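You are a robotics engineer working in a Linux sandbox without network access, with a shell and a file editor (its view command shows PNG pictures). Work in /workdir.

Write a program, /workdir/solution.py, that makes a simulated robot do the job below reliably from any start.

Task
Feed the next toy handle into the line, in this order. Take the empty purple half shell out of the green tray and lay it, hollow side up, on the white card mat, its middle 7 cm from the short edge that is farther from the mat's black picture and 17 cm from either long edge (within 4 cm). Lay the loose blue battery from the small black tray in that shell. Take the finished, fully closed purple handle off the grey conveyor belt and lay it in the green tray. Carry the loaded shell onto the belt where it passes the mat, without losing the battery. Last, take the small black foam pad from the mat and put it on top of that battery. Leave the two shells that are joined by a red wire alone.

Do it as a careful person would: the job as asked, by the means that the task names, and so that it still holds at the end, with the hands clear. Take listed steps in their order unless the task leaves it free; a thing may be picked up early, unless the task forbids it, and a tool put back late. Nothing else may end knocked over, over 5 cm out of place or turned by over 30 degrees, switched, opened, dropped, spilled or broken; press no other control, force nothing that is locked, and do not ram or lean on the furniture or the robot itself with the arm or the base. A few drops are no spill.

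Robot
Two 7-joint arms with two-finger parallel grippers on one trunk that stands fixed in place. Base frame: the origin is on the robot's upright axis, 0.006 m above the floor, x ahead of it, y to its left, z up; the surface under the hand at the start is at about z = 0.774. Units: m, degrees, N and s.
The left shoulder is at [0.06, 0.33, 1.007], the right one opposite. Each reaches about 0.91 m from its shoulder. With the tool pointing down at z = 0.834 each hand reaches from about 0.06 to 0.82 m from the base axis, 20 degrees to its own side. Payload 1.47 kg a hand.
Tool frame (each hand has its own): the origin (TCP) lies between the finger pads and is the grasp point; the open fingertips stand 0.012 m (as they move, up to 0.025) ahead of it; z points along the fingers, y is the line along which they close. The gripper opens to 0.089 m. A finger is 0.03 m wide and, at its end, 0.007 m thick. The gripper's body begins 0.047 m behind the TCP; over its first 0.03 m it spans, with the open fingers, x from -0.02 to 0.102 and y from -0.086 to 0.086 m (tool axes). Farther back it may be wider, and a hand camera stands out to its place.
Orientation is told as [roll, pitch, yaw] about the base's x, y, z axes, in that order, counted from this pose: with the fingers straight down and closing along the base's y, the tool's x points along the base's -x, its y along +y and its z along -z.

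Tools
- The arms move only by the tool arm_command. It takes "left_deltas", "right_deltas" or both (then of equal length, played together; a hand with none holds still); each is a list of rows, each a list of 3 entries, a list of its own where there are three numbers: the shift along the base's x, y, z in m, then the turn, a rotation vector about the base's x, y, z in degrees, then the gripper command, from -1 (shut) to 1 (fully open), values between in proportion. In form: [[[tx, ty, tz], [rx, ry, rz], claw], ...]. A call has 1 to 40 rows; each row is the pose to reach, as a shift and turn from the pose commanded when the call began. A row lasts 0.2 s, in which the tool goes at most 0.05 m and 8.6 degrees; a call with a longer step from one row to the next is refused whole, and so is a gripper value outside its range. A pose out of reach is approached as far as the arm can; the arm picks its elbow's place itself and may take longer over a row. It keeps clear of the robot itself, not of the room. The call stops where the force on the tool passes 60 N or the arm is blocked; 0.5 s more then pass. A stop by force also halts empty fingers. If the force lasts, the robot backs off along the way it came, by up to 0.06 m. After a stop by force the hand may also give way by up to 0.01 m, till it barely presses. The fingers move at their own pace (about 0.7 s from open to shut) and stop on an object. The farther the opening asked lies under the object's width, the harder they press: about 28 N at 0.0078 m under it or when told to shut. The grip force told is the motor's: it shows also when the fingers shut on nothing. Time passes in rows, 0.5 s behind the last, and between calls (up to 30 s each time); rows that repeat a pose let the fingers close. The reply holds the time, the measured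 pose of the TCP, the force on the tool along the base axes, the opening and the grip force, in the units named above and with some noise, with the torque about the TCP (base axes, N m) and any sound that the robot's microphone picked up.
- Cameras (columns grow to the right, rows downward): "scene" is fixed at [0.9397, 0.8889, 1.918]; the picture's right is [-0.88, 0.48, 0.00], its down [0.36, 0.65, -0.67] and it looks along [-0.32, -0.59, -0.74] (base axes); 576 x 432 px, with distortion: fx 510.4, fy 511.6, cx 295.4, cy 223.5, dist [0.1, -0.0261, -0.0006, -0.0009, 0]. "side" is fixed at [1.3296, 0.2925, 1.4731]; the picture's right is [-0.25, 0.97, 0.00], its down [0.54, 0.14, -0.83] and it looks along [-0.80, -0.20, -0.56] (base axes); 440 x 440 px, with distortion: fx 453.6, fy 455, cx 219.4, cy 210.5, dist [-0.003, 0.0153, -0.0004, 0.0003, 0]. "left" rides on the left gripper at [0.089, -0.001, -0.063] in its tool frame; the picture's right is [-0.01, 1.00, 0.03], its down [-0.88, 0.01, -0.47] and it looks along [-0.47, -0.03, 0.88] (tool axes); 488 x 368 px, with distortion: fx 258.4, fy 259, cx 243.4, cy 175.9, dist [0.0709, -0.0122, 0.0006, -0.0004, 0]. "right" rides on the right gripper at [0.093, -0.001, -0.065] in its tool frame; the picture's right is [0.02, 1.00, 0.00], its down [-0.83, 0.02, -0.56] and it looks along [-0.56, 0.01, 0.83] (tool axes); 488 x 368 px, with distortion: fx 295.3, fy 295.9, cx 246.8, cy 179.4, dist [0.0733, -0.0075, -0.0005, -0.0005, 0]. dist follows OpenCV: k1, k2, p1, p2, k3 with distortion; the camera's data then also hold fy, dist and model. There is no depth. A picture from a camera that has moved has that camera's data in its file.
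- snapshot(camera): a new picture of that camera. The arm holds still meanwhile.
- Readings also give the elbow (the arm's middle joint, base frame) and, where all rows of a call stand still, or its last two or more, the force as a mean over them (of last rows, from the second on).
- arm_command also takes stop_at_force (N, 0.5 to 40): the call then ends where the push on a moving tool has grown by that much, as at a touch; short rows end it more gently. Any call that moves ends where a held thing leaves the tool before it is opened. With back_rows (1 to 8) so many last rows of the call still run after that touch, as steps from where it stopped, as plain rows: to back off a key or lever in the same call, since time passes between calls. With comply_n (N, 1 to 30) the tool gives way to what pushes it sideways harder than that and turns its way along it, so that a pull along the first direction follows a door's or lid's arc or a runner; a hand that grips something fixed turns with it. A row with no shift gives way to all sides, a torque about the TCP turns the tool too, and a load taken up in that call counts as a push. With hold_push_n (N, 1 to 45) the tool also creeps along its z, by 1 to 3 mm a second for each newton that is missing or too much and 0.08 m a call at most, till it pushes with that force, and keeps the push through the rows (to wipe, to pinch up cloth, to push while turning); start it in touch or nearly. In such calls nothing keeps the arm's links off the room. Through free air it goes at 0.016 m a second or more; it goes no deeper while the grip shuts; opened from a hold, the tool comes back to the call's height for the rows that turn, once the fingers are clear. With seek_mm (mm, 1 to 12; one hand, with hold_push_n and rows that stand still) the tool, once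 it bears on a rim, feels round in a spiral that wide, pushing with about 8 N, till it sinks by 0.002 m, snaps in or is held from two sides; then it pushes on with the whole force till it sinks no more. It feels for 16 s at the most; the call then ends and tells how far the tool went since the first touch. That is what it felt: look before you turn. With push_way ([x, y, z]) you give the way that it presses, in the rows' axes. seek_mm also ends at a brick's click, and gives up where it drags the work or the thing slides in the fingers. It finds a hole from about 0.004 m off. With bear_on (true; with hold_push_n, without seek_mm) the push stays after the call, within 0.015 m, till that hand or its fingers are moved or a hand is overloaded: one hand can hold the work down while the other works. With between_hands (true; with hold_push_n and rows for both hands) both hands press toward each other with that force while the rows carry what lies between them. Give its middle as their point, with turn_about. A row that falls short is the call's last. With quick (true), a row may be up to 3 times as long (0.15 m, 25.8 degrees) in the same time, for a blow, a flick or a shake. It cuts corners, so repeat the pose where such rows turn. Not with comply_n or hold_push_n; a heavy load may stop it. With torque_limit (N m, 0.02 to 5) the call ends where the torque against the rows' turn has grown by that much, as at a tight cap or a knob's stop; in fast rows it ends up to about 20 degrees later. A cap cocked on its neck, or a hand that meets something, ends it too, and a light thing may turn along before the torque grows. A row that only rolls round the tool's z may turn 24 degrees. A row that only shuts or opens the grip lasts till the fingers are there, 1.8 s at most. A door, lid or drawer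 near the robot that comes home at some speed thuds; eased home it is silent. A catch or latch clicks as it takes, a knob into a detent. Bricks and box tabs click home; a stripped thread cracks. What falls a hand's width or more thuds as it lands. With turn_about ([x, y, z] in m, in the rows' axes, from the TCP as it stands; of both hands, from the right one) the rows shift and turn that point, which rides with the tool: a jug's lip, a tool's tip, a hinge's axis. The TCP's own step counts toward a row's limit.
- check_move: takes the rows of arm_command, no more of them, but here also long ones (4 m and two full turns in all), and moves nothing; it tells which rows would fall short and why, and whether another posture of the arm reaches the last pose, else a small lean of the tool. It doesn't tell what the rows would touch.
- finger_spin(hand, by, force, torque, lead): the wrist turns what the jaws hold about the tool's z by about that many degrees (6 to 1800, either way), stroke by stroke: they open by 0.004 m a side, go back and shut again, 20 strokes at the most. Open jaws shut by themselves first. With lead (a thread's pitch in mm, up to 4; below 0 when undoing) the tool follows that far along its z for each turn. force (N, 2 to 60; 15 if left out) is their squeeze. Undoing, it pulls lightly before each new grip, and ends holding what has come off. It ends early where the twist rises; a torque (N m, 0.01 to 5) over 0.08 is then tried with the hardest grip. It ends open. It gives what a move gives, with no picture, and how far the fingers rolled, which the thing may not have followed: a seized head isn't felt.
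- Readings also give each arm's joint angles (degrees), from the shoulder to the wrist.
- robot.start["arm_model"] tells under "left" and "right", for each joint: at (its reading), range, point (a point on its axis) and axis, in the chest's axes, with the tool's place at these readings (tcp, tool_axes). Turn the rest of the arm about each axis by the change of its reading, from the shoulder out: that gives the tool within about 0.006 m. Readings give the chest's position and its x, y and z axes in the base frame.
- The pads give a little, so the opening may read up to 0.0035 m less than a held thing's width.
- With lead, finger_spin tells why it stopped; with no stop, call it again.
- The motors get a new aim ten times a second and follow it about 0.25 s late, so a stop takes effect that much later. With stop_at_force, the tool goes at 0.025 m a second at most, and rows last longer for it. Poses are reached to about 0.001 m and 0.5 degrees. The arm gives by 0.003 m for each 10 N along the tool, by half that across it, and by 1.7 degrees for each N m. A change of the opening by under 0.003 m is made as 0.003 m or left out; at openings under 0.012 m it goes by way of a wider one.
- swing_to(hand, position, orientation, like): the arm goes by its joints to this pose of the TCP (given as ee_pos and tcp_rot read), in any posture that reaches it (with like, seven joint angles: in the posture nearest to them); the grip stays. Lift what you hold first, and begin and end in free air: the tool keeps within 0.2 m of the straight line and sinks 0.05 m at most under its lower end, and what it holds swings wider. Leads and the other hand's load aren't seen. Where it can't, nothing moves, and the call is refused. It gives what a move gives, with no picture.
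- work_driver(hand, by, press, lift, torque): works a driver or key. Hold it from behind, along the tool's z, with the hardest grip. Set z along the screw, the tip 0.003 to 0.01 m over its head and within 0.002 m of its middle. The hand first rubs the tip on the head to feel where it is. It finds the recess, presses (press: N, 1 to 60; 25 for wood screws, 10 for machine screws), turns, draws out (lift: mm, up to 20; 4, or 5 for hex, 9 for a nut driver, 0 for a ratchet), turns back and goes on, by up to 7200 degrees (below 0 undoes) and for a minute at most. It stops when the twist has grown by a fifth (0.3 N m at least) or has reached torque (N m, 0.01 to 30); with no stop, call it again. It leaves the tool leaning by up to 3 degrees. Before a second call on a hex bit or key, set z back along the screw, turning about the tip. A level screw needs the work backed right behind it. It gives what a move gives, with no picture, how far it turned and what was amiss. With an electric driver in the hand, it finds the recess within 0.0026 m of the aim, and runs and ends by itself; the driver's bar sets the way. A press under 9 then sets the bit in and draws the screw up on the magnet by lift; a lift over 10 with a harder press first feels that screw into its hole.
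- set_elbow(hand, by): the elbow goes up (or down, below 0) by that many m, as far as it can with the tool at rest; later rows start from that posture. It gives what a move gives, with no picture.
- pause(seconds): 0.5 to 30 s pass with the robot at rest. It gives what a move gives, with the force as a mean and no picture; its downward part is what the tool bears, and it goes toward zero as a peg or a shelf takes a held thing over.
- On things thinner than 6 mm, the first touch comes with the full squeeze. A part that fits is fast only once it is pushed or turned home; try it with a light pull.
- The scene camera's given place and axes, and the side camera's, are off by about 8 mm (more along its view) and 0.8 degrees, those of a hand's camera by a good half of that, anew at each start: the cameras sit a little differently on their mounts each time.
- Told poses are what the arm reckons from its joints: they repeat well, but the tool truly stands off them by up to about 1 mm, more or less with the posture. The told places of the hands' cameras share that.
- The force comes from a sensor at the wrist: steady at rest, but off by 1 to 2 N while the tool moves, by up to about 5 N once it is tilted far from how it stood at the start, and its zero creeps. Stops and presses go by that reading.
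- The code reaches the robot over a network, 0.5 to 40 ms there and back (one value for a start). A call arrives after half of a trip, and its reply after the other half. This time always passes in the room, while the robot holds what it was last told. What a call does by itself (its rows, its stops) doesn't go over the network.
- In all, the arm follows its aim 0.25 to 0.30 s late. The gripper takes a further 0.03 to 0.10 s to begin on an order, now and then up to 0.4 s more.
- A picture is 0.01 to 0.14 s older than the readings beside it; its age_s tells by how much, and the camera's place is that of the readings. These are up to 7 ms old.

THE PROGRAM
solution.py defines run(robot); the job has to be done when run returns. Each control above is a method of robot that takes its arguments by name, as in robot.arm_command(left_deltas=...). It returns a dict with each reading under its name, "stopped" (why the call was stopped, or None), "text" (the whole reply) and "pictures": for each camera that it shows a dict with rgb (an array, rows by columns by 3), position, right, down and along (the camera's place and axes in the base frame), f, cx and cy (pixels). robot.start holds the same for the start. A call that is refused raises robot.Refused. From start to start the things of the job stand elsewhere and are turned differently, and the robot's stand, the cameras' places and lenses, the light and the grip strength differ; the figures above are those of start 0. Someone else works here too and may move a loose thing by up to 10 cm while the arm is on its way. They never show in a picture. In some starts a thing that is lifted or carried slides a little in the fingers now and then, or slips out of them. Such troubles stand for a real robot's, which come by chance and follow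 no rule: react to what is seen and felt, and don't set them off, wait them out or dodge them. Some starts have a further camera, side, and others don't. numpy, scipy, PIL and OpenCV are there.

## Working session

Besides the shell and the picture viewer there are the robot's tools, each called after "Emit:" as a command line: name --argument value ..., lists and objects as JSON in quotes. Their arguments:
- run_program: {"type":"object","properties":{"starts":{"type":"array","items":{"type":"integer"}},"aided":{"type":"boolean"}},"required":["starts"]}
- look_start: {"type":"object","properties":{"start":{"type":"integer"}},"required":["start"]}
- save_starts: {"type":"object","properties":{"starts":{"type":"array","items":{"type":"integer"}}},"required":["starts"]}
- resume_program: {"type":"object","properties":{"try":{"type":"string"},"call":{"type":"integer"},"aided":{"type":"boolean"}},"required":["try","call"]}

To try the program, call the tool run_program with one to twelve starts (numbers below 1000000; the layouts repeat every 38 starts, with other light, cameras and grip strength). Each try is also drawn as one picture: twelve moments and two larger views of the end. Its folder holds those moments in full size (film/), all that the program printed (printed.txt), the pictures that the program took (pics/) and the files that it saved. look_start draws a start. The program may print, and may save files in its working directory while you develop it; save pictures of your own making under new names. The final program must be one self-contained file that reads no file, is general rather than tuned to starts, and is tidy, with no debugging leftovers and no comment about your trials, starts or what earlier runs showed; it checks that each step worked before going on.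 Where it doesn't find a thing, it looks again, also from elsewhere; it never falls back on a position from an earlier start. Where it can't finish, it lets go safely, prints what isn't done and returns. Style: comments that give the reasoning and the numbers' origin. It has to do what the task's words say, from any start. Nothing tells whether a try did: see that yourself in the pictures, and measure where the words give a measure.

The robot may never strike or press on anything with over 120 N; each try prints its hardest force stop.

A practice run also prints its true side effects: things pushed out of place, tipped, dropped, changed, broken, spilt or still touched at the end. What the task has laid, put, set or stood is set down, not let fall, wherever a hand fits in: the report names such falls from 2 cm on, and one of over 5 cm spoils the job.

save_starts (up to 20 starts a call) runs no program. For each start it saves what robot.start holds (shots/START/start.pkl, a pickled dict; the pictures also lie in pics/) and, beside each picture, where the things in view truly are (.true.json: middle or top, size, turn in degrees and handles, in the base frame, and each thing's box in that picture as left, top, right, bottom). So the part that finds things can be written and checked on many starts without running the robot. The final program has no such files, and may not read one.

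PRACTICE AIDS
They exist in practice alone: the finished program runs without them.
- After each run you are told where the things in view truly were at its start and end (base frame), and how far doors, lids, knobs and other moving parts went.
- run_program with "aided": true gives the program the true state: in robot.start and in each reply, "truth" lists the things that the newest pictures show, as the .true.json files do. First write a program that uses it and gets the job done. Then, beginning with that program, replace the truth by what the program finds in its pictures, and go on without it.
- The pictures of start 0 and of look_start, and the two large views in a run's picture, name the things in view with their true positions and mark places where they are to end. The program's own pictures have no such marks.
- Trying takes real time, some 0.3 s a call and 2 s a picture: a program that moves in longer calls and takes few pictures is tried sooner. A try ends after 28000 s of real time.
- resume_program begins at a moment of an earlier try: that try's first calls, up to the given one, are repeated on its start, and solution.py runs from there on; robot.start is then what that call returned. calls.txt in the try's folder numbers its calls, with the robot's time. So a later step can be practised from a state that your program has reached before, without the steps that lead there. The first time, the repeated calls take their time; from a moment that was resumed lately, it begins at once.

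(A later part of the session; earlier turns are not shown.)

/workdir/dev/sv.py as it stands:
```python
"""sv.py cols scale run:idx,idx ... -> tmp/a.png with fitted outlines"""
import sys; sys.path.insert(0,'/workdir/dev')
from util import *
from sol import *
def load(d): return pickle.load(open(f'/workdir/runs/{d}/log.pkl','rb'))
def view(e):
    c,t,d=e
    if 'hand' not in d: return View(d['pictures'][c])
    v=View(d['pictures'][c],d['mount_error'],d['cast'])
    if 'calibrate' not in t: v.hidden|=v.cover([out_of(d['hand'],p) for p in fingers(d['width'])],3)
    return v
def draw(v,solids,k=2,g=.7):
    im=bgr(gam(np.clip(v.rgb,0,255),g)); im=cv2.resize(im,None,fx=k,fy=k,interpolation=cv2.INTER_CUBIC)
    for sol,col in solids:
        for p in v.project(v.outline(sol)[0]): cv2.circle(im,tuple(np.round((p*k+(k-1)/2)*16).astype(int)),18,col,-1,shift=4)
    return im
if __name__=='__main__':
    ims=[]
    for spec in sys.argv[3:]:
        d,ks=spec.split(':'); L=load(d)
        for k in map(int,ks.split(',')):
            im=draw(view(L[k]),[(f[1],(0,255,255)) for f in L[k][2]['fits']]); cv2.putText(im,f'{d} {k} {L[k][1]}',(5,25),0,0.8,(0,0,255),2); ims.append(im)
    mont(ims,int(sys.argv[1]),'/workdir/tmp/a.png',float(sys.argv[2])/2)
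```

Emit:
run_program --starts '[2]' --aided true

```text
start 2: the program ran to its end; ended at 295 s after 205 calls; force stops 0; side effects: lime tray was pushed out of place; picture: runs/011_start2/film.png
truly, at the start (base frame, m): spare back shell middle [0.422, -0.211, 0.795], turned -87.0 degrees; card mat top [0.382, 0.271, 0.787], turned -86.0 degrees; spare battery middle [0.409, -0.038, 0.794], turned -117.0 degrees; finished handle number eleven middle [0.723, 0.138, 0.801], turned -46.0 degrees; shell tray top [0.411, -0.271, 0.787], turned -87.0 degrees; conveyor belt top [0.709, 0.237, 0.784], turned -88.0 degrees; foam pad middle [0.422, 0.365, 0.792]; wire tool rest middle [0.449, -0.123, 0.812], turned -83.0 degrees; toy handle number one power button middle [0.412, 0.199, 0.81], slid to -0.0 (shut 0.0, open 0.001); toy handle number one mode button middle [0.397, 0.197, 0.809], slid to -0.0 (shut 0.0, open 0.001); toy handle number one plus button middle [0.384, 0.195, 0.808], slid to -0.0 (shut 0.0, open 0.001); toy handle number one minus button middle [0.37, 0.194, 0.808], slid to -0.0 (shut 0.0, open 0.001); front shell middle [0.39, 0.196, 0.798], turned -83.0 degrees; battery middle [0.403, 0.243, 0.798], turned -79.0 degrees; small parts tray middle [0.426, -0.042, 0.794], turned -84.0 degrees; toy handle number one middle [0.391, 0.24, 0.794], turned -79.0 degrees
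truly, at the end (base frame, m): spare back shell middle [0.4, 0.074, 0.8], turned -89.0 degrees; card mat top [0.382, 0.271, 0.787], turned -86.0 degrees; spare battery middle [0.409, -0.038, 0.794], turned -117.0 degrees; finished handle number eleven middle [0.723, 0.138, 0.801], turned -46.0 degrees; shell tray top [0.387, 0.01, 0.801], turned -87.0 degrees; conveyor belt top [0.709, 0.237, 0.784], turned -88.0 degrees; foam pad middle [0.422, 0.365, 0.792]; crumpled wad of tape middle [0.243, 0.537, 0.838], turned -16.0 degrees; main switch middle [0.443, -0.623, 0.858], turned to 45.0 degrees (shut -45.0, open 45.0); direction switch middle [0.441, -0.573, 0.858], turned to -30.0 degrees (shut -30.0, open 30.0); round parts dish middle [0.368, 0.785, 0.843], turned -88.0 degrees; foam tray middle [0.376, 0.663, 0.811], turned -85.0 degrees; speed dial middle [0.439, -0.524, 0.858], turned to 0.0 degrees (shut -90.0, open 90.0); emergency stop knob middle [0.494, -0.617, 0.868], slid to 0.0 (shut 0.0, open 0.008); flat strip of tape middle [0.246, 0.509, 0.787], turned -103.0 degrees; stop button middle [0.437, -0.469, 0.853], slid to -0.0 (shut 0.0, open 0.004)
truly, parts that move: toy handle number one power button slides from 0 (shut) to 1 (open) mm: -0 at the start, -0 to -0 on the way, -0 at the end; toy handle number one mode button slides from 0 (shut) to 1 (open) mm: -0 at the start, -0 to -0 on the way, -0 at the end; toy handle number one plus button slides from 0 (shut) to 1 (open) mm: -0 at the start, -0 to -0 on the way, -0 at the end; toy handle number one minus button slides from 0 (shut) to 1 (open) mm: -0 at the start, -0 to -0 on the way, -0 at the end; start button slides from 0 (shut) to 4 (open) mm: -0 at the start, -0 to -0 on the way, -0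 at the end; stop button slides from 0 (shut) to 4 (open) mm: -0 at the start, -0 to -0 on the way, -0 at the end; main switch turns from -45 (shut) to 45 (open) degrees: 45 at the start, 45 to 45 on the way, 45 at the end; direction switch turns from -30 (shut) to 30 (open) degrees: -30 at the start, -30 to -30 on the way, -30 at the end
Trying again: the battery is nowhere to be seen
Trying again: the battery is nowhere to be seen
Trying again: the battery is nowhere to be seen
Trying again: the battery is nowhere to be seen
Trying again: the battery is nowhere to be seen
Trying again: the battery is nowhere to be seen
Trying again: the battery is nowhere to be seen
Not done: lay the battery in the shell; lay the finished handle in the green tray; carry the loaded shell onto the belt; put the foam pad on the battery
```

```bash
cd /workdir && awk '/STEP survey/{f=1} /STEP shell_to_mat/{f=0} f' runs/011_start2/log.txt | sed -E 's/ q \[[^]]*\]//' | grep -v search | cut -c1-150; python3 dev/sv.py 3 1 011_start2:11,12,13,14
```

```text
KEY STEP survey True t 61.3
  r 62.6 n 3 [0.521, -0.246, 1.0686] [0 0 0] w 0.0888 0.1 F [0.2, 0.1, 0.4]  
snap 9 right shell_to_mat/find/find/wide_views/look
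  r 64.2 n 5 [0.4716, -0.1883, 0.9624] [5 0 0] w 0.0888 0.0 F [0.3, 0.1, 0.1]  
snap 10 right shell_to_mat/find/find/look
    fit shell q 0.89 [ 0.4229 -0.21    0.803 ] [ 3.1 -2.6  0.1] err [ 1.3  1.  -1.3] 0.1
    fit green tray q 0.96 [ 0.4122 -0.2699  0.8295] [ 3.1 -0.2 -0.2] err [ 1.2  1.  -0.5] 0.1
  r 65.7 n 4 [0.4242, -0.2093, 0.8969] [3 0 0] w 0.0888 0.0 F [0.3, 0.0, 0.3]  
  r 66.7 n 2 [0.4241, -0.2096, 0.87] [3 0 0] w 0.0888 0.1 F [0.0, -0.3, 0.4]  
snap 11 right shell_to_mat/draw_from_wall/hover
    fit shell q 0.71 [ 0.4258 -0.2105  0.8031] [ 2.9 -2.5  0.1] err [ 4.2  0.3 -1.2] -0.1
  r 68.4 n 2 [0.4241, -0.2095, 0.8701] [3 0 0] w 0.0096 0.0 F [0.0, -0.3, 0.4]  
  r 70.5 n 8 [0.4271, -0.2097, 0.8374] [3 0 0] w 0.0096 0.1 F [0.2, 0.1, 0.3] T 
  r 72.8 n 12 [0.4272, -0.2097, 0.8269] [3 0 0] w 0.0096 0.0 F [-0.1, 0.1, 1.0] T TOUCH
  r 75.8 n 12 [0.4303, -0.2634, 0.8264] [3 0 0] w 0.0096 0.1 F [0.3, 0.2, 0.3] T 
  r 77.4 n 5 [0.4301, -0.2632, 0.8567] [3 0 0] w 0.0096 0.0 F [0.4, 0.0, 0.0]  
  r 78.6 n 3 [0.4305, -0.2631, 0.897] [3 0 0] w 0.0096 0.0 F [0.3, 0.2, 0.0]  
  r 80.0 n 4 [0.4718, -0.2436, 0.9627] [3 0 0] w 0.0096 0.0 F [0.2, 0.3, 0.1]  
  r 81.7 n 2 [0.4717, -0.2438, 0.9626] [3 0 0] w 0.0884 0.0 F [0.2, 0.3, 0.1]  
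snap 12 right shell_to_mat/find/find/look
    fit shell q 0.90 [ 0.423  -0.2112  0.8029] [ 3.1 -2.6  0.1] err [ 0.4  0.8 -1.4] 0.1
    fit green tray q 0.96 [ 0.4121 -0.2704  0.8295] [ 3.1 -0.2 -0. ] err [ 1.2  0.6 -0.5] 0.1
  r 83.2 n 4 [0.4249, -0.2119, 0.8961] [3 0 0] w 0.0884 0.1 F [0.3, -0.1, 0.6]  
  r 84.2 n 2 [0.4254, -0.2117, 0.8701] [3 0 0] w 0.0884 0.0 F [0.3, 0.1, 0.2]  
snap 13 right shell_to_mat/draw_from_wall/hover
    fit shell q 0.71 [ 0.4257 -0.2115  0.8032] [ 2.8 -2.4  0.1] err [ 3.2  0.4 -1.1] -0.2
  r 85.9 n 2 [0.4251, -0.2116, 0.8702] [3 0 0] w 0.0096 0.1 F [0.3, -0.2, 0.2]  
  r 88.0 n 8 [0.4276, -0.2119, 0.8371] [3 0 0] w 0.0096 0.1 F [0.5, 0.0, 0.4] T 
  r 90.4 n 12 [0.4283, -0.2115, 0.827] [3 0 0] w 0.01 0.2 F [0.4, 0.1, 1.2] T TOUCH
  r 93.4 n 12 [0.431, -0.2639, 0.8261] [3 0 0] w 0.0096 0.1 F [0.4, 0.0, 0.4] T 
  r 95.0 n 5 [0.4306, -0.2641, 0.8572] [3 0 0] w 0.0096 0.0 F [0.3, 0.0, 0.3]  
  r 96.2 n 3 [0.4307, -0.2642, 0.8964] [3 0 0] w 0.0096 0.1 F [0.3, 0.0, 0.3]  
  r 97.5 n 4 [0.4718, -0.2439, 0.9629] [3 0 0] w 0.0096 0.0 F [0.5, 0.0, 0.1]  
  r 99.1 n 2 [0.4716, -0.2439, 0.9628] [3 0 0] w 0.0888 0.1 F [0.6, 0.0, -0.1]  
snap 14 right shell_to_mat/find/find/look
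    fit shell q 0.91 [ 0.4232 -0.2111  0.803 ] [ 3.4 -2.6  0.1] err [ 0.7  0.9 -1.3] 0.4
    fit green tray q 0.96 [ 0.4121 -0.2702  0.8295] [ 3.1 -0.2 -0. ] err [ 1.1  0.7 -0.5] 0.1
  r 100.6 n 4 [0.4251, -0.2111, 0.8963] [3 0 0] w 0.0888 0.0 F [0.3, -0.1, 0.3]  
  r 101.6 n 2 [0.4246, -0.211, 0.8703] [3 0 0] w 0.0888 0.1 F [0.5, -0.1, 0.1]  
snap 15 right shell_to_mat/draw_from_wall/hover
    fit shell q 0.69 [ 0.4268 -0.2111  0.8032] [ 3.1 -2.5  0.1] err [ 4.2  0.7 -1.1] 0.1
    fit shell q 0.86 [ 0.4243 -0.2116  0.8064] [ 2.7 -5.3 -4.1] err [1.8 0.3 2.1] -0.3
  r 103.3 n 2 [0.4246, -0.211, 0.8704] [3 0 0] w 0.0081 0.1 F [0.4, -0.2, 0.1]  
  r 105.5 n 8 [0.4253, -0.2111, 0.8368] [2 0 0] w 0.0081 0.0 F [0.5, -0.2, 0.5] T 
  r 108.0 n 12 [0.4257, -0.2115, 0.8268] [2 0 0] w 0.0081 0.4 F [0.0, -0.3, 1.3] T TOUCH
  r 110.9 n 12 [0.4293, -0.264, 0.8263] [2 0 0] w 0.0081 0.0 F [0.1, 0.1, 0.3] T 
  r 112.5 n 5 [0.4288, -0.2647, 0.8569] [2 0 0] w 0.0081 0.1 F [0.1, 0.3, 0.2]  
  r 113.9 n 4 [0.4294, -0.264, 0.8965] [2 0 0] w 0.0081 0.0 F [0.4, 0.1, 0.3]  
  r 115.3 n 4 [0.4722, -0.2431, 0.9628] [3 0 0] w 0.0081 0.0 F [0.4, -0.1, 0.3]  
  r 116.8 n 2 [0.4719, -0.2434, 0.9627] [3 0 0] w 0.0888 0.1 F [0.3, -0.1, 0.3]  
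snap 16 right shell_to_mat/find/find/look
    fit shell q 0.90 [ 0.4234 -0.2115  0.8029] [ 3.4 -2.6  0.1] err [ 0.9  1.5 -1.4] 0.4
    fit green tray q 0.96 [ 0.412  -0.2705  0.8295] [ 3.1 -0.2 -0. ] err [ 1.1  0.5 -0.5] 0.1
  r 118.3 n 4 [0.4255, -0.2116, 0.8956] [3 0 0] w 0.0888 0.0 F [0.3, 0.2, 0.2]  
  r 119.3 n 2 [0.4259, -0.2111, 0.8699] [3 0 0] w 0.0888 0.1 F [0.1, 0.0, 0.3]  
snap 17 right shell_to_mat/draw_from_wall/hover
    fit shell q 0.69 [ 0.4274 -0.2116  0.8032] [ 3.1 -2.5  0.1] err [ 4.9  1.1 -1.1] 0.1
    fit shell q 0.84 [ 0.4248 -0.2122  0.8063] [ 2.8 -4.9 -2.9] err [2.3 0.7 2. ] -0.2
  r 121.0 n 2 [0.4262, -0.2113, 0.87] [3 0 0] w 0.0085 0.1 F [0.0, 0.1, 0.4]  
  r 123.2 n 8 [0.427, -0.2122, 0.8367] [3 0 0] w 0.0085 0.0 F [-0.2, -0.1, 0.4] T 
  r 125.5 n 12 [0.4272, -0.2118, 0.8268] [3 0 0] w 0.0085 0.4 F [0.1, -0.6, 1.6] T TOUCH
  r 128.4 n 12 [0.4304, -0.2652, 0.8264] [3 0 0] w 0.0085 0.1 F [0.4, 0.1, 0.3] T 
  r 130.0 n 5 [0.4304, -0.2644, 0.8569] [3 0 0] w 0.0085 0.1 F [0.2, -0.2, -0.1]  
  r 131.4 n 4 [0.4306, -0.2646, 0.8969] [3 0 0] w 0.0085 0.1 F [0.2, 0.0, 0.3]  
  r 132.8 n 4 [0.4726, -0.2441, 0.9627] [3 0 0] w 0.0085 0.0 F [0.2, -0.2, 0.1]  
  r 134.4 n 2 [0.4725, -0.2442, 0.9627] [3 0 0] w 0.0888 0.0 F [0.4, -0.2, 0.2]  
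snap 18 right shell_to_mat/find/find/look
    fit shell q 0.92 [ 0.4238 -0.2094  0.8031] [ 4.1 -2.6  0.1] err [ 1.2  0.6 -1.2] 0.1
    fit green tray q 0.97 [ 0.4122 -0.2704  0.8295] [ 3.1 -0.2 -0. ] err [ 1.2  0.6 -0.5] 0.1
  r 135.8 n 4 [0.4284, -0.2099, 0.8961] [4 0 0] w 0.0888 0.1 F [0.3, -0.1, 0.1]  
  r 136.8 n 2 [0.4285, -0.2098, 0.859] [4 0 0] w 0.0888 0.1 F [0.5, -0.2, 0.1]  
snap 19 right shell_to_mat/bring/take/hover
    fit shell q 0.75 [ 0.4229 -0.2098  0.8031] [ 3.8 -2.7  0.1] err [ 0.3  0.2 -1.2] -0.2
  r 138.3 n 2 [0.4286, -0.2099, 0.859] [4 0 0] w 0.0514 0.1 F [0.4, -0.1, 0.0]  
  r 139.3 n 2 [0.4278, -0.21, 0.8539] [4 0 0] w 0.0514 0.2 F [0.2, 0.0, 0.2]  
  r 141.8 n 10 [0.4283, -0.2098, 0.8135] [4 0 0] w 0.0514 0.0 F [0.3, 0.0, 0.4] T 
  r 147.6 n 2 [0.4281, -0.209, 0.8148] [ 3  0 -1] w 0.0403 23.7 F [-2.3, 2.4, 2.9]  
  r 149.4 n 6 [0.4278, -0.2099, 0.8964] [4 0 0] w 0.0385 24.0 F [0.2, 0.1, -1.1]  
  r 152.2 n 11 [0.4013, 0.0796, 0.8959] [4 0 0] w 0.0385 23.3 F [0.2, 0.1, -1.0]  
  r 153.6 n 4 [0.4011, 0.0797, 0.8342] [ 4  0 -1] w 0.0403 23.6 F [0.2, 1.3, 2.7]  
  r 155.0 n 13 [0.4016, 0.0797, 0.8315] [ 4  0 -1] w 0.0403 23.4 F [0.2, 1.4, 3.1] T TOUCH
  r 156.2 n 2 [0.4011, 0.079, 0.8303] [4 0 0] w 0.0459 0.1 F [0.0, -0.1, 0.4]  
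  r 157.8 n 5 [0.4016, 0.0792, 0.8597] [4 0 0] w 0.0459 0.1 F [0.0, 0.1, 0.3]  
  r 159.0 n 3 [0.4022, 0.0799, 0.8953] [4 0 0] w 0.0459 0.1 F [0.1, 0.2, 0.2]  
  r 160.1 n 3 [0.4419, 0.0999, 0.9612] [4 0 1] w 0.0459 0.0 F [0.2, 0.1, 0.4]  
  r 161.5 n 2 [0.4417, 0.0998, 0.9611] [4 0 1] w 0.0884 0.0 F [0.2, 0.0, 0.3]  
snap 20 right shell_to_mat/find/find/look
    fit shell q 0.94 [0.3983 0.0755 0.8031] [ 1.6 -2.5 -0.1] err [-1.2  1.6 -6.2] 0.6
```

View /workdir/runs/011_start2/film.png

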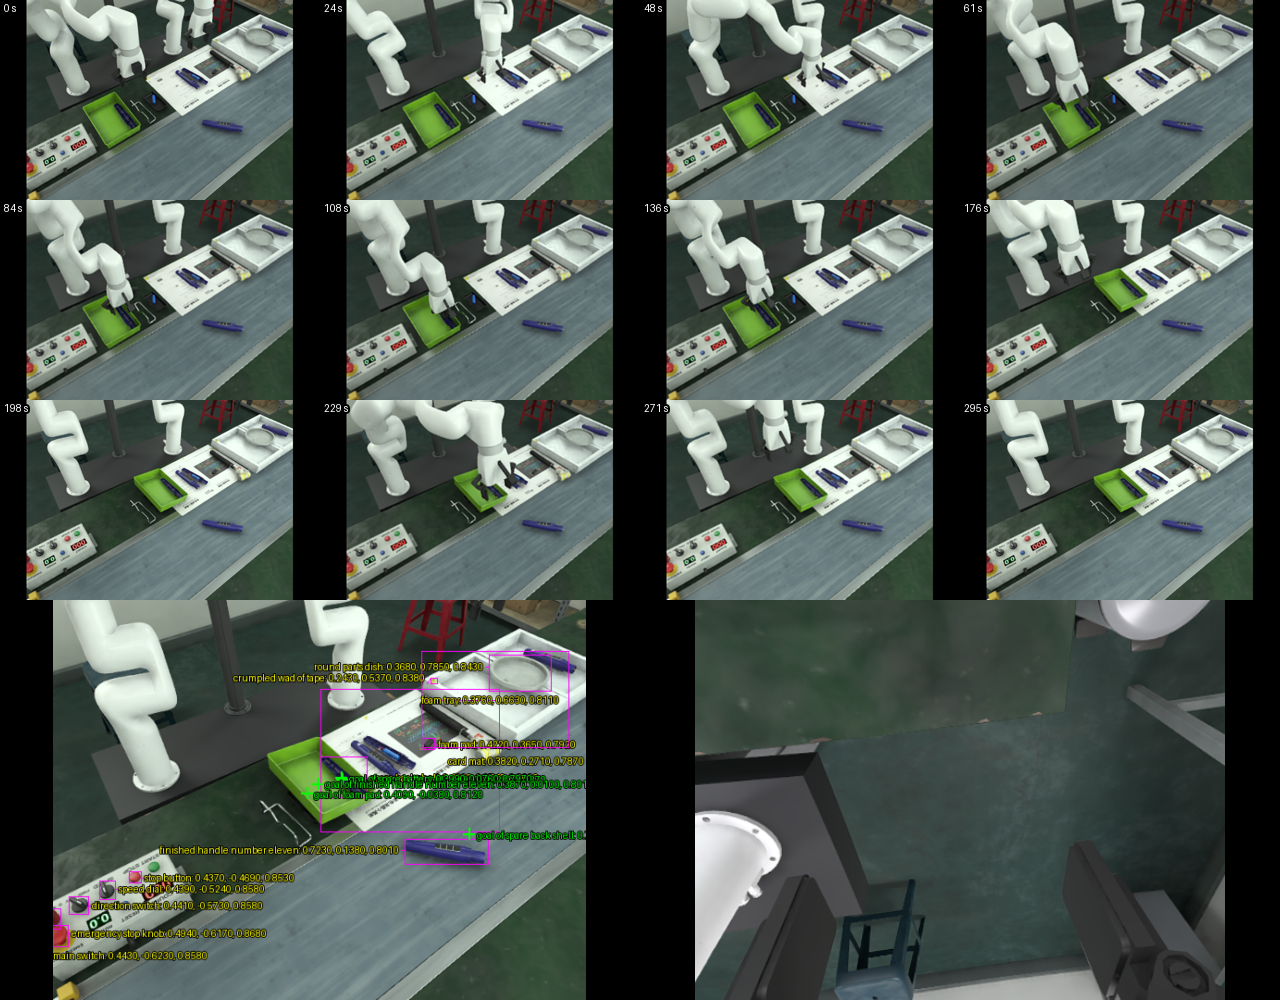

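```bash
cd /workdir && python3 dev/sv.py 2 1.7 011_start2:11,19
```

```text
(no output)
```

View /workdir/tmp/a.png

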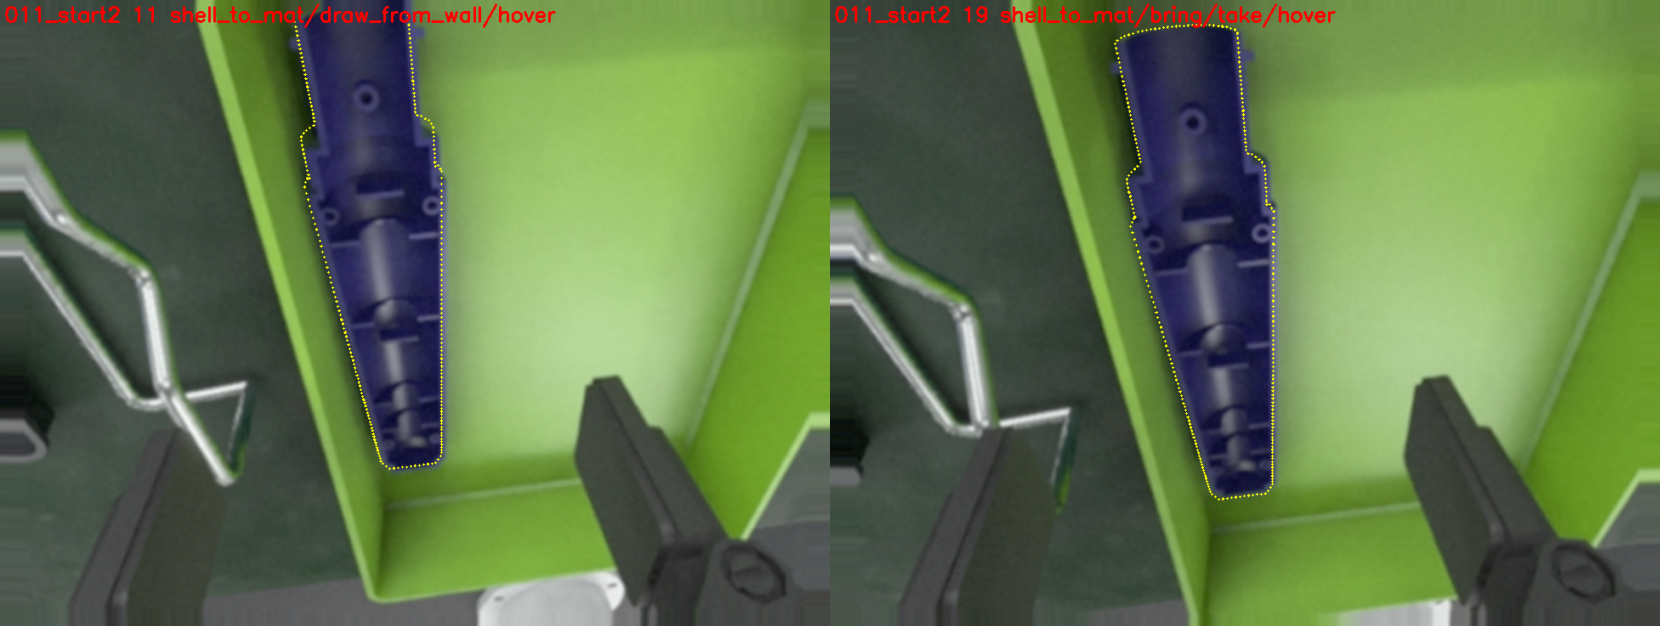

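```bash
cd /workdir; wc -l dev/*.py dev/mk; cat dev/p1.py
```

```text
    32 dev/ba.py
    26 dev/base0.py
    53 dev/base1.py
     7 dev/ed.py
    11 dev/mont.py
   310 dev/p1.py
   149 dev/p2.py
   516 dev/p3.py
    10 dev/padaid.py
     9 dev/sh.py
   975 dev/sol.py
    23 dev/sv.py
    35 dev/util.py
    53 dev/vis.py
    53 dev/wrap.py
     9 dev/x1.py
     3 dev/mk
  2274 total
"""Feed the next toy handle into the line.

Every step is the same loop: see where things are, move one of them, see whether it lies as asked,
and if not go round again. So a thing that was moved or has slipped needs no code of its own.

Things are found by colour and shape: a plan view of a picture is searched for the footprint, then
the outline of a simple solid model is fitted to the picture's edges. The program knows the sizes
of the parts and of the robot; all places and heights come from the cameras and from touch.

Units: m, degrees, N. A pose is a 4 x 4 matrix in the base frame.
"""
from itertools import product

import cv2
import numpy as np
from scipy.spatial.transform import Rotation

# --------------------------------------------------------------------------------------- geometry

UP = np.array([0.0, 0.0, 1.0])


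def frame(at=(0, 0, 0), yaw=0, pitch=0, roll=0):
    pose = np.eye(4)
    pose[:3, :3] = Rotation.from_euler("ZYX", [yaw, pitch, roll], degrees=True).as_matrix()
    pose[:3, 3] = at
    return pose


def angles(pose):
    """Yaw, pitch and roll, as frame() takes them."""
    return Rotation.from_matrix(pose[:3, :3]).as_euler("ZYX", degrees=True)


def yaw_of(pose):
    return np.degrees(np.arctan2(pose[1, 0], pose[0, 0]))


def origin(pose):
    return pose[:3, 3]


def out_of(pose, points):
    """Points given in the pose's own frame, told in the base frame."""
    return np.asarray(points) @ pose[:3, :3].T + origin(pose)


def into(pose, points):
    """Points given in the base frame, told in the pose's own frame."""
    return (np.asarray(points) - origin(pose)) @ pose[:3, :3]


def shifted(pose, by):
    pose = pose.copy()
    pose[:3, 3] += by
    return pose


def apart(a, b):
    """Level distance between two poses."""
    return np.linalg.norm((origin(a) - origin(b))[:2])


def wrap(angle, period=360):
    return (angle + period / 2) % period - period / 2


def box(xs, ys, zs):
    return np.array(list(product(xs, ys, zs)), float)


def lathe(profile, first=0, last=360):
    """Points of a body turned about x, from (x, radius) pairs; 180 to 360 is its lower half."""
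    turns = np.radians(np.arange(first, last + 1, 15))
    return np.array([(x, r * np.cos(a), r * np.sin(a)) for x, r in profile for a in turns])


# ---------------------------------------------------------------------------------------- colours
# Each gives, for every pixel of a view, a value over 0 where it has that colour; +-1 is sure.
# They use log ratios to the green channel, which the exposure hardly changes. Typical ratios
# (blue, red): purple plastic (0.65, 0), battery sleeve (0.6, -0.7), green tray (-1.5, -0.4),
# bench (-0.25, -0.35), belt (0.1, -0.1), mat (0, 0). The borders lie about half way between.

def purple(view):
    """Includes blue, so that a battery is no hole in the shell that it lies in."""
    return (view.blue - 0.32) / 0.2


def blue(view):
    return np.minimum((view.blue - 0.2) / 0.2, (-0.3 - view.red) / 0.2)


def green(view):
    return (-0.65 - view.blue) / 0.3


def white(view):
    return (view.light + 0.3) / 0.2


def black(view):
    """Dark and without a hue."""
    return np.minimum((-0.5 - view.light) / 0.3, (0.22 - np.hypot(view.blue, view.red)) / 0.12)


def dark(view):
    return (-0.7 - view.light) / 0.5


# ----------------------------------------------------------------------------------------- things

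class Thing:
    """A solid model (convex pieces; x along its length, z up) and where it was last seen."""

    def __init__(self, name, pieces, colour, rest=0.0, period=180, pitch=0.0):
        self.name, self.pieces, self.colour = name, pieces, colour
        self.rest = rest        # height of its origin over what it lies on
        self.period = period    # turn after which it looks the same
        self.pitch = pitch      # how it slopes when it lies on level ground
        self.length, self.width, self.height = np.ptp(np.vstack(pieces), axis=0)
        self.pose = None

    def solid(self, pose=None):
        return [out_of(self.pose if pose is None else pose, piece) for piece in self.pieces]


# Shell and handle share one profile, 175 mm long: tapering body, collar and neck (at +x).
BODY = [(-0.0875, 0.010), (-0.082, 0.013), (0.045, 0.0187)]
COLLAR = [(0.045, 0.017), (0.0575, 0.017)]
NECK = [(0.0575, 0.0127), (0.0875, 0.0127)]
TAPER = -2.5    # pitch at which they lie on the tapering body
BAY = 0.0117    # middle of the battery bay along the shell


def shell_model():
    # The neck is made of strips because one looks through its open end.
    neck = [lathe(NECK, first, first + 45) for first in range(180, 360, 45)]
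    return Thing("shell", [lathe(BODY, 180), lathe(COLLAR, 180)] + neck, purple, 0.0168, 360, TAPER)


def handle_model():
    return Thing("handle", [lathe(BODY), lathe(COLLAR), lathe(NECK)], purple, 0.0168, 360, TAPER)


def battery_model():
    # An AA cell, 14 x 50 mm. Only the upper part of the sleeve is modelled, as strips, so that
    # the outline runs where the blue meets the bare end cap.
    end = [(0.0238, 0.007), (0.025, 0.0058), (0.025, 0.0046)]
    sleeve = end + [(-x, r) for x, r in end]
    return Thing("battery", [lathe(sleeve, a, a + 30) for a in range(-30, 210, 30)], blue, 0.007)


def pad_model():
    return Thing("pad", [box((-0.0175, 0.0175), (-0.007, 0.007), (-0.005, 0.005))], black, 0.005)


def tray_model(name, floor, rim, height, colour):
    """floor and rim are outer half lengths and half widths."""
    corners = [box((-x, x), (-y, y), (z,)) for (x, y), z in ((floor, -height), (rim, 0))]
    return Thing(name, [np.vstack(corners)], colour, height)


def mat_model():
    """The white part of the 0.52 x 0.34 mat: four strips round the black picture (at +x)."""
    strips = [((-0.26, 0.031), (-0.17, 0.17)), ((0.237, 0.26), (-0.17, 0.17)),
              ((-0.26, 0.26), (-0.17, -0.068)), ((-0.26, 0.26), (0.068, 0.17))]
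    return Thing("mat", [box(xs, ys, (0,)) for xs, ys in strips], white, 0.0, 360)


# ----------------------------------------------------------------------------------------- seeing

class View:
    """One picture, freed of lens distortion and colour cast, with its camera's pose."""

    def __init__(self, picture, mount_error=np.eye(4), cast=1.0):
        rgb = np.asarray(picture["rgb"], np.float32)
        self.focal = np.array([picture["f"], picture.get("fy", picture["f"])])
        self.centre = np.array([picture["cx"], picture["cy"]])
        lens = np.vstack([np.c_[np.diag(self.focal), self.centre], UP])
        source = cv2.initUndistortRectifyMap(lens, np.array(picture.get("dist", np.zeros(5))),
                                             None, lens, rgb.shape[1::-1], cv2.CV_32FC1)
        self.hidden = (cv2.remap(np.ones(rgb.shape[:2]), *source, cv2.INTER_LINEAR) < 0.99)
        rgb = cv2.remap(rgb, *source, cv2.INTER_LINEAR, borderMode=cv2.BORDER_REPLICATE)
        self.rgb = (cv2.GaussianBlur(rgb, (0, 0), 0.6) / cast).astype(np.float32)
        logs = np.log(self.rgb + 12)    # the 12 keeps the grain of dark pixels from being a hue
        self.red, self.blue = logs[..., 0] - logs[..., 1], logs[..., 2] - logs[..., 1]
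        self.light = logs.mean(axis=2) - np.float32(np.percentile(logs.mean(axis=2), 93))
        axes = np.transpose([picture["right"], picture["down"], picture["along"]])
        told = frame(picture["position"], *Rotation.from_matrix(axes).as_euler("ZYX", degrees=True))
        self.pose = told @ mount_error

    def project(self, points):
        seen = into(self.pose, points)
        return seen[..., :2] / np.maximum(seen[..., 2:], 0.005) * self.focal + self.centre

    def cover(self, solid, grow=0):
        """Mask of the pixels that a solid covers."""
        mask = np.zeros(self.hidden.shape, np.uint8)
        for piece in solid:
            corners = np.round(self.project(piece) * 16).astype(np.int32)
            cv2.fillConvexPoly(mask, cv2.convexHull(corners), 1, shift=4)
        return cv2.dilate(mask, np.ones((2 * grow + 1, 2 * grow + 1), np.uint8)) > 0

    def plan(self, values, middle, cell, cells):
        """Pixel values laid out on the level plane through middle; 0 where it isn't seen."""
        steps = np.arange(-cells, cells + 1) * cell
        points = middle + np.stack(np.meshgrid(steps, steps, [0.0]), axis=-1)[:, :, 0]
        return sample(values * ~self.hidden, self.project(points))

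    def outline(self, solid):
        """Points every 2.5 px along the visible outline of a solid, and its outward normals."""
        points, normals = [], []
        for piece in solid:
            ring = piece[cv2.convexHull(self.project(piece).astype(np.float32),
                                        returnPoints=False)[:, 0]]
            ahead = np.roll(ring, -1, axis=0)
            sides = self.project(ahead) - self.project(ring)
            lengths = np.linalg.norm(sides, axis=1) + 1e-9
            marks = np.r_[0, np.cumsum(np.minimum(lengths, 600))]
            part, side = np.modf(np.interp(np.arange(0, marks[-1], 2.5), marks, range(len(marks))))
            side = side.astype(int) % len(ring)
            points.append(ring[side] + part[:, None] * (ahead - ring)[side])
            normals.append((sides[:, ::-1] * (1, -1) / lengths[:, None])[side])
        points, normals = np.vstack(points), np.vstack(normals)
        pixels = self.project(points)[None]
        free = sample(~(self.hidden | self.cover(solid)), pixels + 2.5 * normals)[0] > 0.99
        free &= sample(~self.hidden, pixels - 2.5 * normals)[0] > 0.99
        return points[free], normals[free]

    def edges(self, colour, points, normals, span):
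        """For each outline point the sharpest edge within span px along its normal at which the
        colour ends, and how sure that is (0 to 1)."""
        steps = np.arange(-span - 3, span + 3.1, 0.5)
        lines = self.project(points)[:, None] + steps[:, None] * normals[:, None]
        rgb, inside = sample(self.rgb, lines), sample(np.clip(colour(self), -1, 1), lines)
        seen = sample(~self.hidden, lines) > 0.99
        sharp = np.linalg.norm(rgb[:, 7:-3] - rgb[:, 3:-7], axis=2)
        sure = np.clip(inside[:, :-10] - inside[:, 10:], 0, 1) * (seen[:, :-10] & seen[:, 10:])
        rows, best = np.arange(len(points)), np.argmax((sharp * sure)[:, 1:-1], axis=1) + 1
        before, peak, after = (sharp[rows, best + k] for k in (-1, 0, 1))
        vertex = np.clip((after - before) / np.maximum(4 * peak - 2 * before - 2 * after, 1e-6), -1, 1)
        return lines[rows, best + 5] + 0.5 * vertex[:, None] * normals, sure[rows, best]


def sample(image, pixels):
    return cv2.remap(image.astype(np.float32), np.clip(pixels, -9, 9999).astype(np.float32), None,
                     cv2.INTER_LINEAR)


def fit(thing, pose, views, leeway, spans=(12, 6, 3, 2)):
    """Fit the thing's outline to the edges in the views, looking for them within ever smaller
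    spans (px). leeway tells how far each of x, y, z, yaw, pitch and roll may well be off the given
    pose; a seventh unknown takes up the blur that makes every outline a little wide or narrow.
    Returns the pose and the share of the visible outline that lies on an edge."""
    def posed(step):
        change = step[:6] * leeway
        return pose @ frame(change[:3], *change[3:])

    def misses(step):
        return np.concatenate([((view.project(out_of(posed(step), own)) - edge) * normals).sum(1)
                               for view, own, normals, edge, _ in marks]) + 0.4 * step[6]

    step = np.zeros(7)
    for span in spans:
        marks = []
        for view in views:
            points, normals = view.outline(thing.solid(posed(step)))
            if len(points) >= 8:
                marks.append((view, into(posed(step), points), normals,
                              *view.edges(thing.colour, points, normals, span)))
        if not marks:
            return pose, 0.0
        sure = np.concatenate([mark[-1] for mark in marks])
        for _ in range(4):
            # Gauss-Newton with Cauchy weights. Neighbouring points err alike, so all of them
            # together count as 40 measurements, each good to a quarter of the span.
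            miss = misses(step)
            slopes = np.array([misses(step + 0.01 * unit) - miss for unit in np.eye(7)]) / 0.01
            weighted = slopes * sure / (1 + (3 * miss / span) ** 2) * 40 / len(miss) / (span / 4) ** 2
            step -= np.linalg.solve(weighted @ slopes.T + np.eye(7), weighted @ miss + step)
    return posed(step), np.mean((np.abs(misses(step)) < 1.8) & (sure > 0.4))


def search(thing, view, middle, radius):
    """Where the thing's footprint best matches its colour on the level plane within radius of
    middle. Returns up to three (match, pose), best first: 1 is a footprint full of that colour
    with none of it around, 0 a plain area."""
    cell = min(thing.width / 10, 0.008)
    border = max(2, round(0.2 * thing.width / cell))
    half = int(np.hypot(thing.length, thing.width) / 2 / cell) + border + 2
    cells = int(radius / cell)
    plan = view.plan(np.clip(thing.colour(view), -1, 1), middle, cell, cells + half)
    best, best_yaw = np.zeros((2, 2 * cells + 1, 2 * cells + 1), np.float32)
    for yaw in range(0, thing.period, 5):
        foot = np.zeros((2 * half + 1, 2 * half + 1), np.uint8)
        for piece in thing.solid(frame(yaw=yaw)):
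            corners = np.round((piece[:, :2] / cell + half) * 16).astype(np.int32)
            cv2.fillConvexPoly(foot, cv2.convexHull(corners), 1, shift=4)
        around = (cv2.distanceTransform(1 - foot, cv2.DIST_L2, 3) <= border) & (foot == 0)
        stamp = (foot / foot.sum() - around / around.sum()) / 2
        match = cv2.matchTemplate(plan, stamp.astype(np.float32), cv2.TM_CCORR)
        best_yaw[match > best] = yaw
        best = np.maximum(best, match)
    found = []
    for _ in range(3):
        _, match, _, (column, row) = cv2.minMaxLoc(best)
        at = middle + (column - cells, row - cells, 0) * np.array(cell)
        found.append((match, frame(at, best_yaw[row, column])))
        cv2.circle(best, (column, row), int(thing.length / 2 / cell), 0, -1)
    return found
```

```bash
cd /workdir; cat dev/p2.py
```

```text
# ------------------------------------------------------------------------------------------ hands
# A hand's pose has its origin at the TCP, x toward the hand camera, y along the closing line and
# z back along the fingers. So frame(at, yaw) is a hand that points straight down.

OPEN = 0.089
TOUCH = 3       # N; over the 1 to 2 N by which the reading is off while the tool moves
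HOUSING = [box((-0.020, 0.102), (-0.086, 0.086), (0.047, 0.077)),
           box((-0.045, 0.115), (-0.086, 0.086), (0.077, 0.250))]


class Mishap(Exception):
    """Something went otherwise than planned; the step starts over with a fresh look."""


def fingertip(width):
    """How far the fingertips stand ahead of the TCP. The fingers swing on 55 mm links, which
    gives the stated 0.012 when open and 0.025 when nearly shut."""
    return np.sqrt(0.055 ** 2 - (width / 2 - 0.009) ** 2) - 0.030


def fingers(width):
    """Both fingers as boxes: pad plates, their backings, the knuckles."""
    tip, face = -fingertip(width), width / 2
    pieces = [box((-0.015, 0.015), (face, face + 0.0073), (tip + 0.001, tip + 0.040)),
              box((-0.0074, 0.0074), (face, face + 0.014), (tip + 0.011, tip + 0.045)),
              box((-0.018, 0.018), (face, face + 0.023), (tip + 0.039, tip + 0.070)),
              box((-0.018, 0.018), (face, face + 0.033), (tip + 0.050, tip + 0.070))]
    return [piece * (1, side, 1) for piece in pieces for side in (-1, 1)]


def tips_at(at, yaw, lean, width):
    """Hand pose with the fingertips over at and their lowest corner at its height. A lean raises
    the camera and draws the wrist back, which lengthens the reach."""
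    middle = np.asarray(at) + 0.015 * np.sin(np.radians(lean)) * UP
    return frame(middle, yaw, -lean) @ frame(fingertip(width) * UP)


def room(pose, width, points):
    """Distance from the gripper to the nearest of the points."""
    own = into(pose, points)
    return min(np.maximum(piece.min(0) - own, own - piece.max(0)).max(axis=1).min()
               for piece in fingers(width) + HOUSING)


class Hand:
    def __init__(self, robot, name):
        side = 1 if name == "left" else -1
        self.robot, self.name = robot, name
        self.shoulder = np.array([0.06, 0.33 * side, 1.007])
        self.home = frame(self.shoulder + (0.22, 0.32 * side, 0.04))    # out of the other's way
        self.note(robot.start)
        self.aim, self.opening = self.pose, self.width
        # The last joint tells which way round the wrist is wound; the arms are mirror images.
        self.heading = self.unwound(self.pose, side * robot.start[name + "_joint angles"][6])
        self.mount_error, self.cast = np.eye(4), 1.0
        self.load = None    # the thing held
        self.shunned = []   # poses that the arm turned out not to get to
        self.mount = np.linalg.inv(self.pose) @ self.see().pose

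    def note(self, reply):
        roll, pitch, yaw = reply[self.name + "_tcp_rot"]
        self.pose = frame(reply[self.name + "_ee_pos"], yaw, pitch, roll) @ frame(yaw=180)
        self.width = reply[self.name + "_width"]
        self.squeeze = reply[self.name + "_finger_force"]

    def holds(self):
        """Empty fingers either meet, or rest at the opening asked without any force."""
        return self.width > 0.005 and self.width > self.opening - 0.001 and self.squeeze > 0.6

    def wrist(self, pose):
        return out_of(pose, 0.247 * UP) - self.shoulder

    def unwound(self, pose, twist=0):
        """The pose's yaw, give or take full turns, nearest to that twist against the arm."""
        x, y, _ = self.wrist(pose)
        straight = np.degrees(np.arctan2(y, x)) + twist
        return straight + wrap(yaw_of(pose) - straight)

    def reaches(self, pose):
        """From the arm's link lengths: the wrist's pivot is 0.247 behind the TCP and 0.076 beside
        the tool's axis, and can be 0.16 to 0.64 from the shoulder. Margins are kept to that, to
        the first joint's axis, and to the end of the last joint, where the elbow would swing."""
        wrist = self.wrist(pose)
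        x, y, z = wrist @ pose[:3, :3]
        stretch = np.hypot(np.hypot(x, y) - 0.076, z)
        return (0.19 < stretch < 0.627 and np.hypot(*wrist[:2]) > 0.19 and wrist[0] > 0.12
                and abs(np.degrees(np.arctan2(y, x))) < 130
                and all(np.linalg.norm(wrist - self.wrist(bad)) > 0.02 for bad in self.shunned))

    def send(self, poses, **options):
        claw = min(2 * self.opening / OPEN - 1, 1.0)
        rows = [[(origin(pose) - origin(self.aim)).tolist(),
                 Rotation.from_matrix(pose[:3, :3] @ self.aim[:3, :3].T)
                 .as_rotvec(degrees=True).tolist(), claw] for pose in poses]
        # The last row is repeated because the arm follows its aim late.
        reply = self.robot.arm_command(**{self.name + "_deltas": rows + rows[-1:]}, **options)
        self.note(reply)
        arrived = (not reply["stopped"]
                   and np.linalg.norm(origin(self.pose) - origin(poses[-1])) < 0.005)
        self.aim = poses[-1] if arrived else self.pose
        self.heading += wrap(yaw_of(self.aim) - self.heading)
        if self.load and not self.holds():
            lost, self.load = self.load, None
            lost.pose = self.pose
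            raise Mishap(f"the {lost.name} slipped out of the fingers")
        return arrived

    def move(self, goal, speed=0.2, touch=None):
        """Go straight to the goal. With touch, stop at that force; tells whether it got there."""
        options = {"stop_at_force": touch} if touch else {}
        first = np.r_[origin(self.aim), self.heading, angles(self.aim)[1:]]
        way = np.r_[origin(goal), self.unwound(goal), angles(goal)[1:]] - first
        # A row lasts 0.2 s and may turn 8.6 degrees; 20 rows keep a call under half a turn.
        count = int(max(np.linalg.norm(way[:3]) / (0.2 * speed), np.abs(way[3:]).sum() / 8)) + 1
        rows = [frame(row[:3], *row[3:]) for row in np.linspace(first, first + way, count + 1)[1:]]
        arrived = all(self.send(rows[k:k + 20], **options) for k in range(0, count, 20))
        if not arrived and not touch:
            self.shunned.append(goal)
            raise Mishap(f"the {self.name} arm was held up")
        return arrived

    def rise(self, by, speed=0.1):
        self.move(shifted(self.aim, by * UP), speed)

    def grip(self, opening):
        if abs(opening - self.opening) > 0.001:
            self.opening = opening
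            self.send([self.aim])

    def see(self):
        picture = self.robot.snapshot(camera=self.name)["pictures"][self.name]
        view = View(picture, self.mount_error, self.cast)
        view.hidden |= view.cover([out_of(self.pose, piece) for piece in fingers(self.width)], 3)
        return view

    def calibrate(self):
        """The camera's told place is some 4 mm and 0.5 degrees off, too much for the battery bay.
        Over the white mat, the outline of the hand's own fingertips shows by how much, and the
        mat itself shows the colour cast. Tells whether the outline was found."""
        view = View(self.robot.snapshot(camera=self.name)["pictures"][self.name])
        ends = [np.minimum(piece, (1, 1, 0.025 - fingertip(self.width)))
                for piece in fingers(self.width)[:4]]
        tips = Thing("fingertips", [into(view.pose, out_of(self.pose, end)) for end in ends], dark)
        seen, share = fit(tips, view.pose, [view], np.repeat([0.004, 0.45], 3), (28, 16, 8, 4, 2, 2))
        paper = np.median(view.rgb[view.light > -0.15], axis=0)
        self.mount_error, self.cast = np.linalg.inv(seen) @ view.pose, paper / paper.mean()
        return share > 0.55
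```

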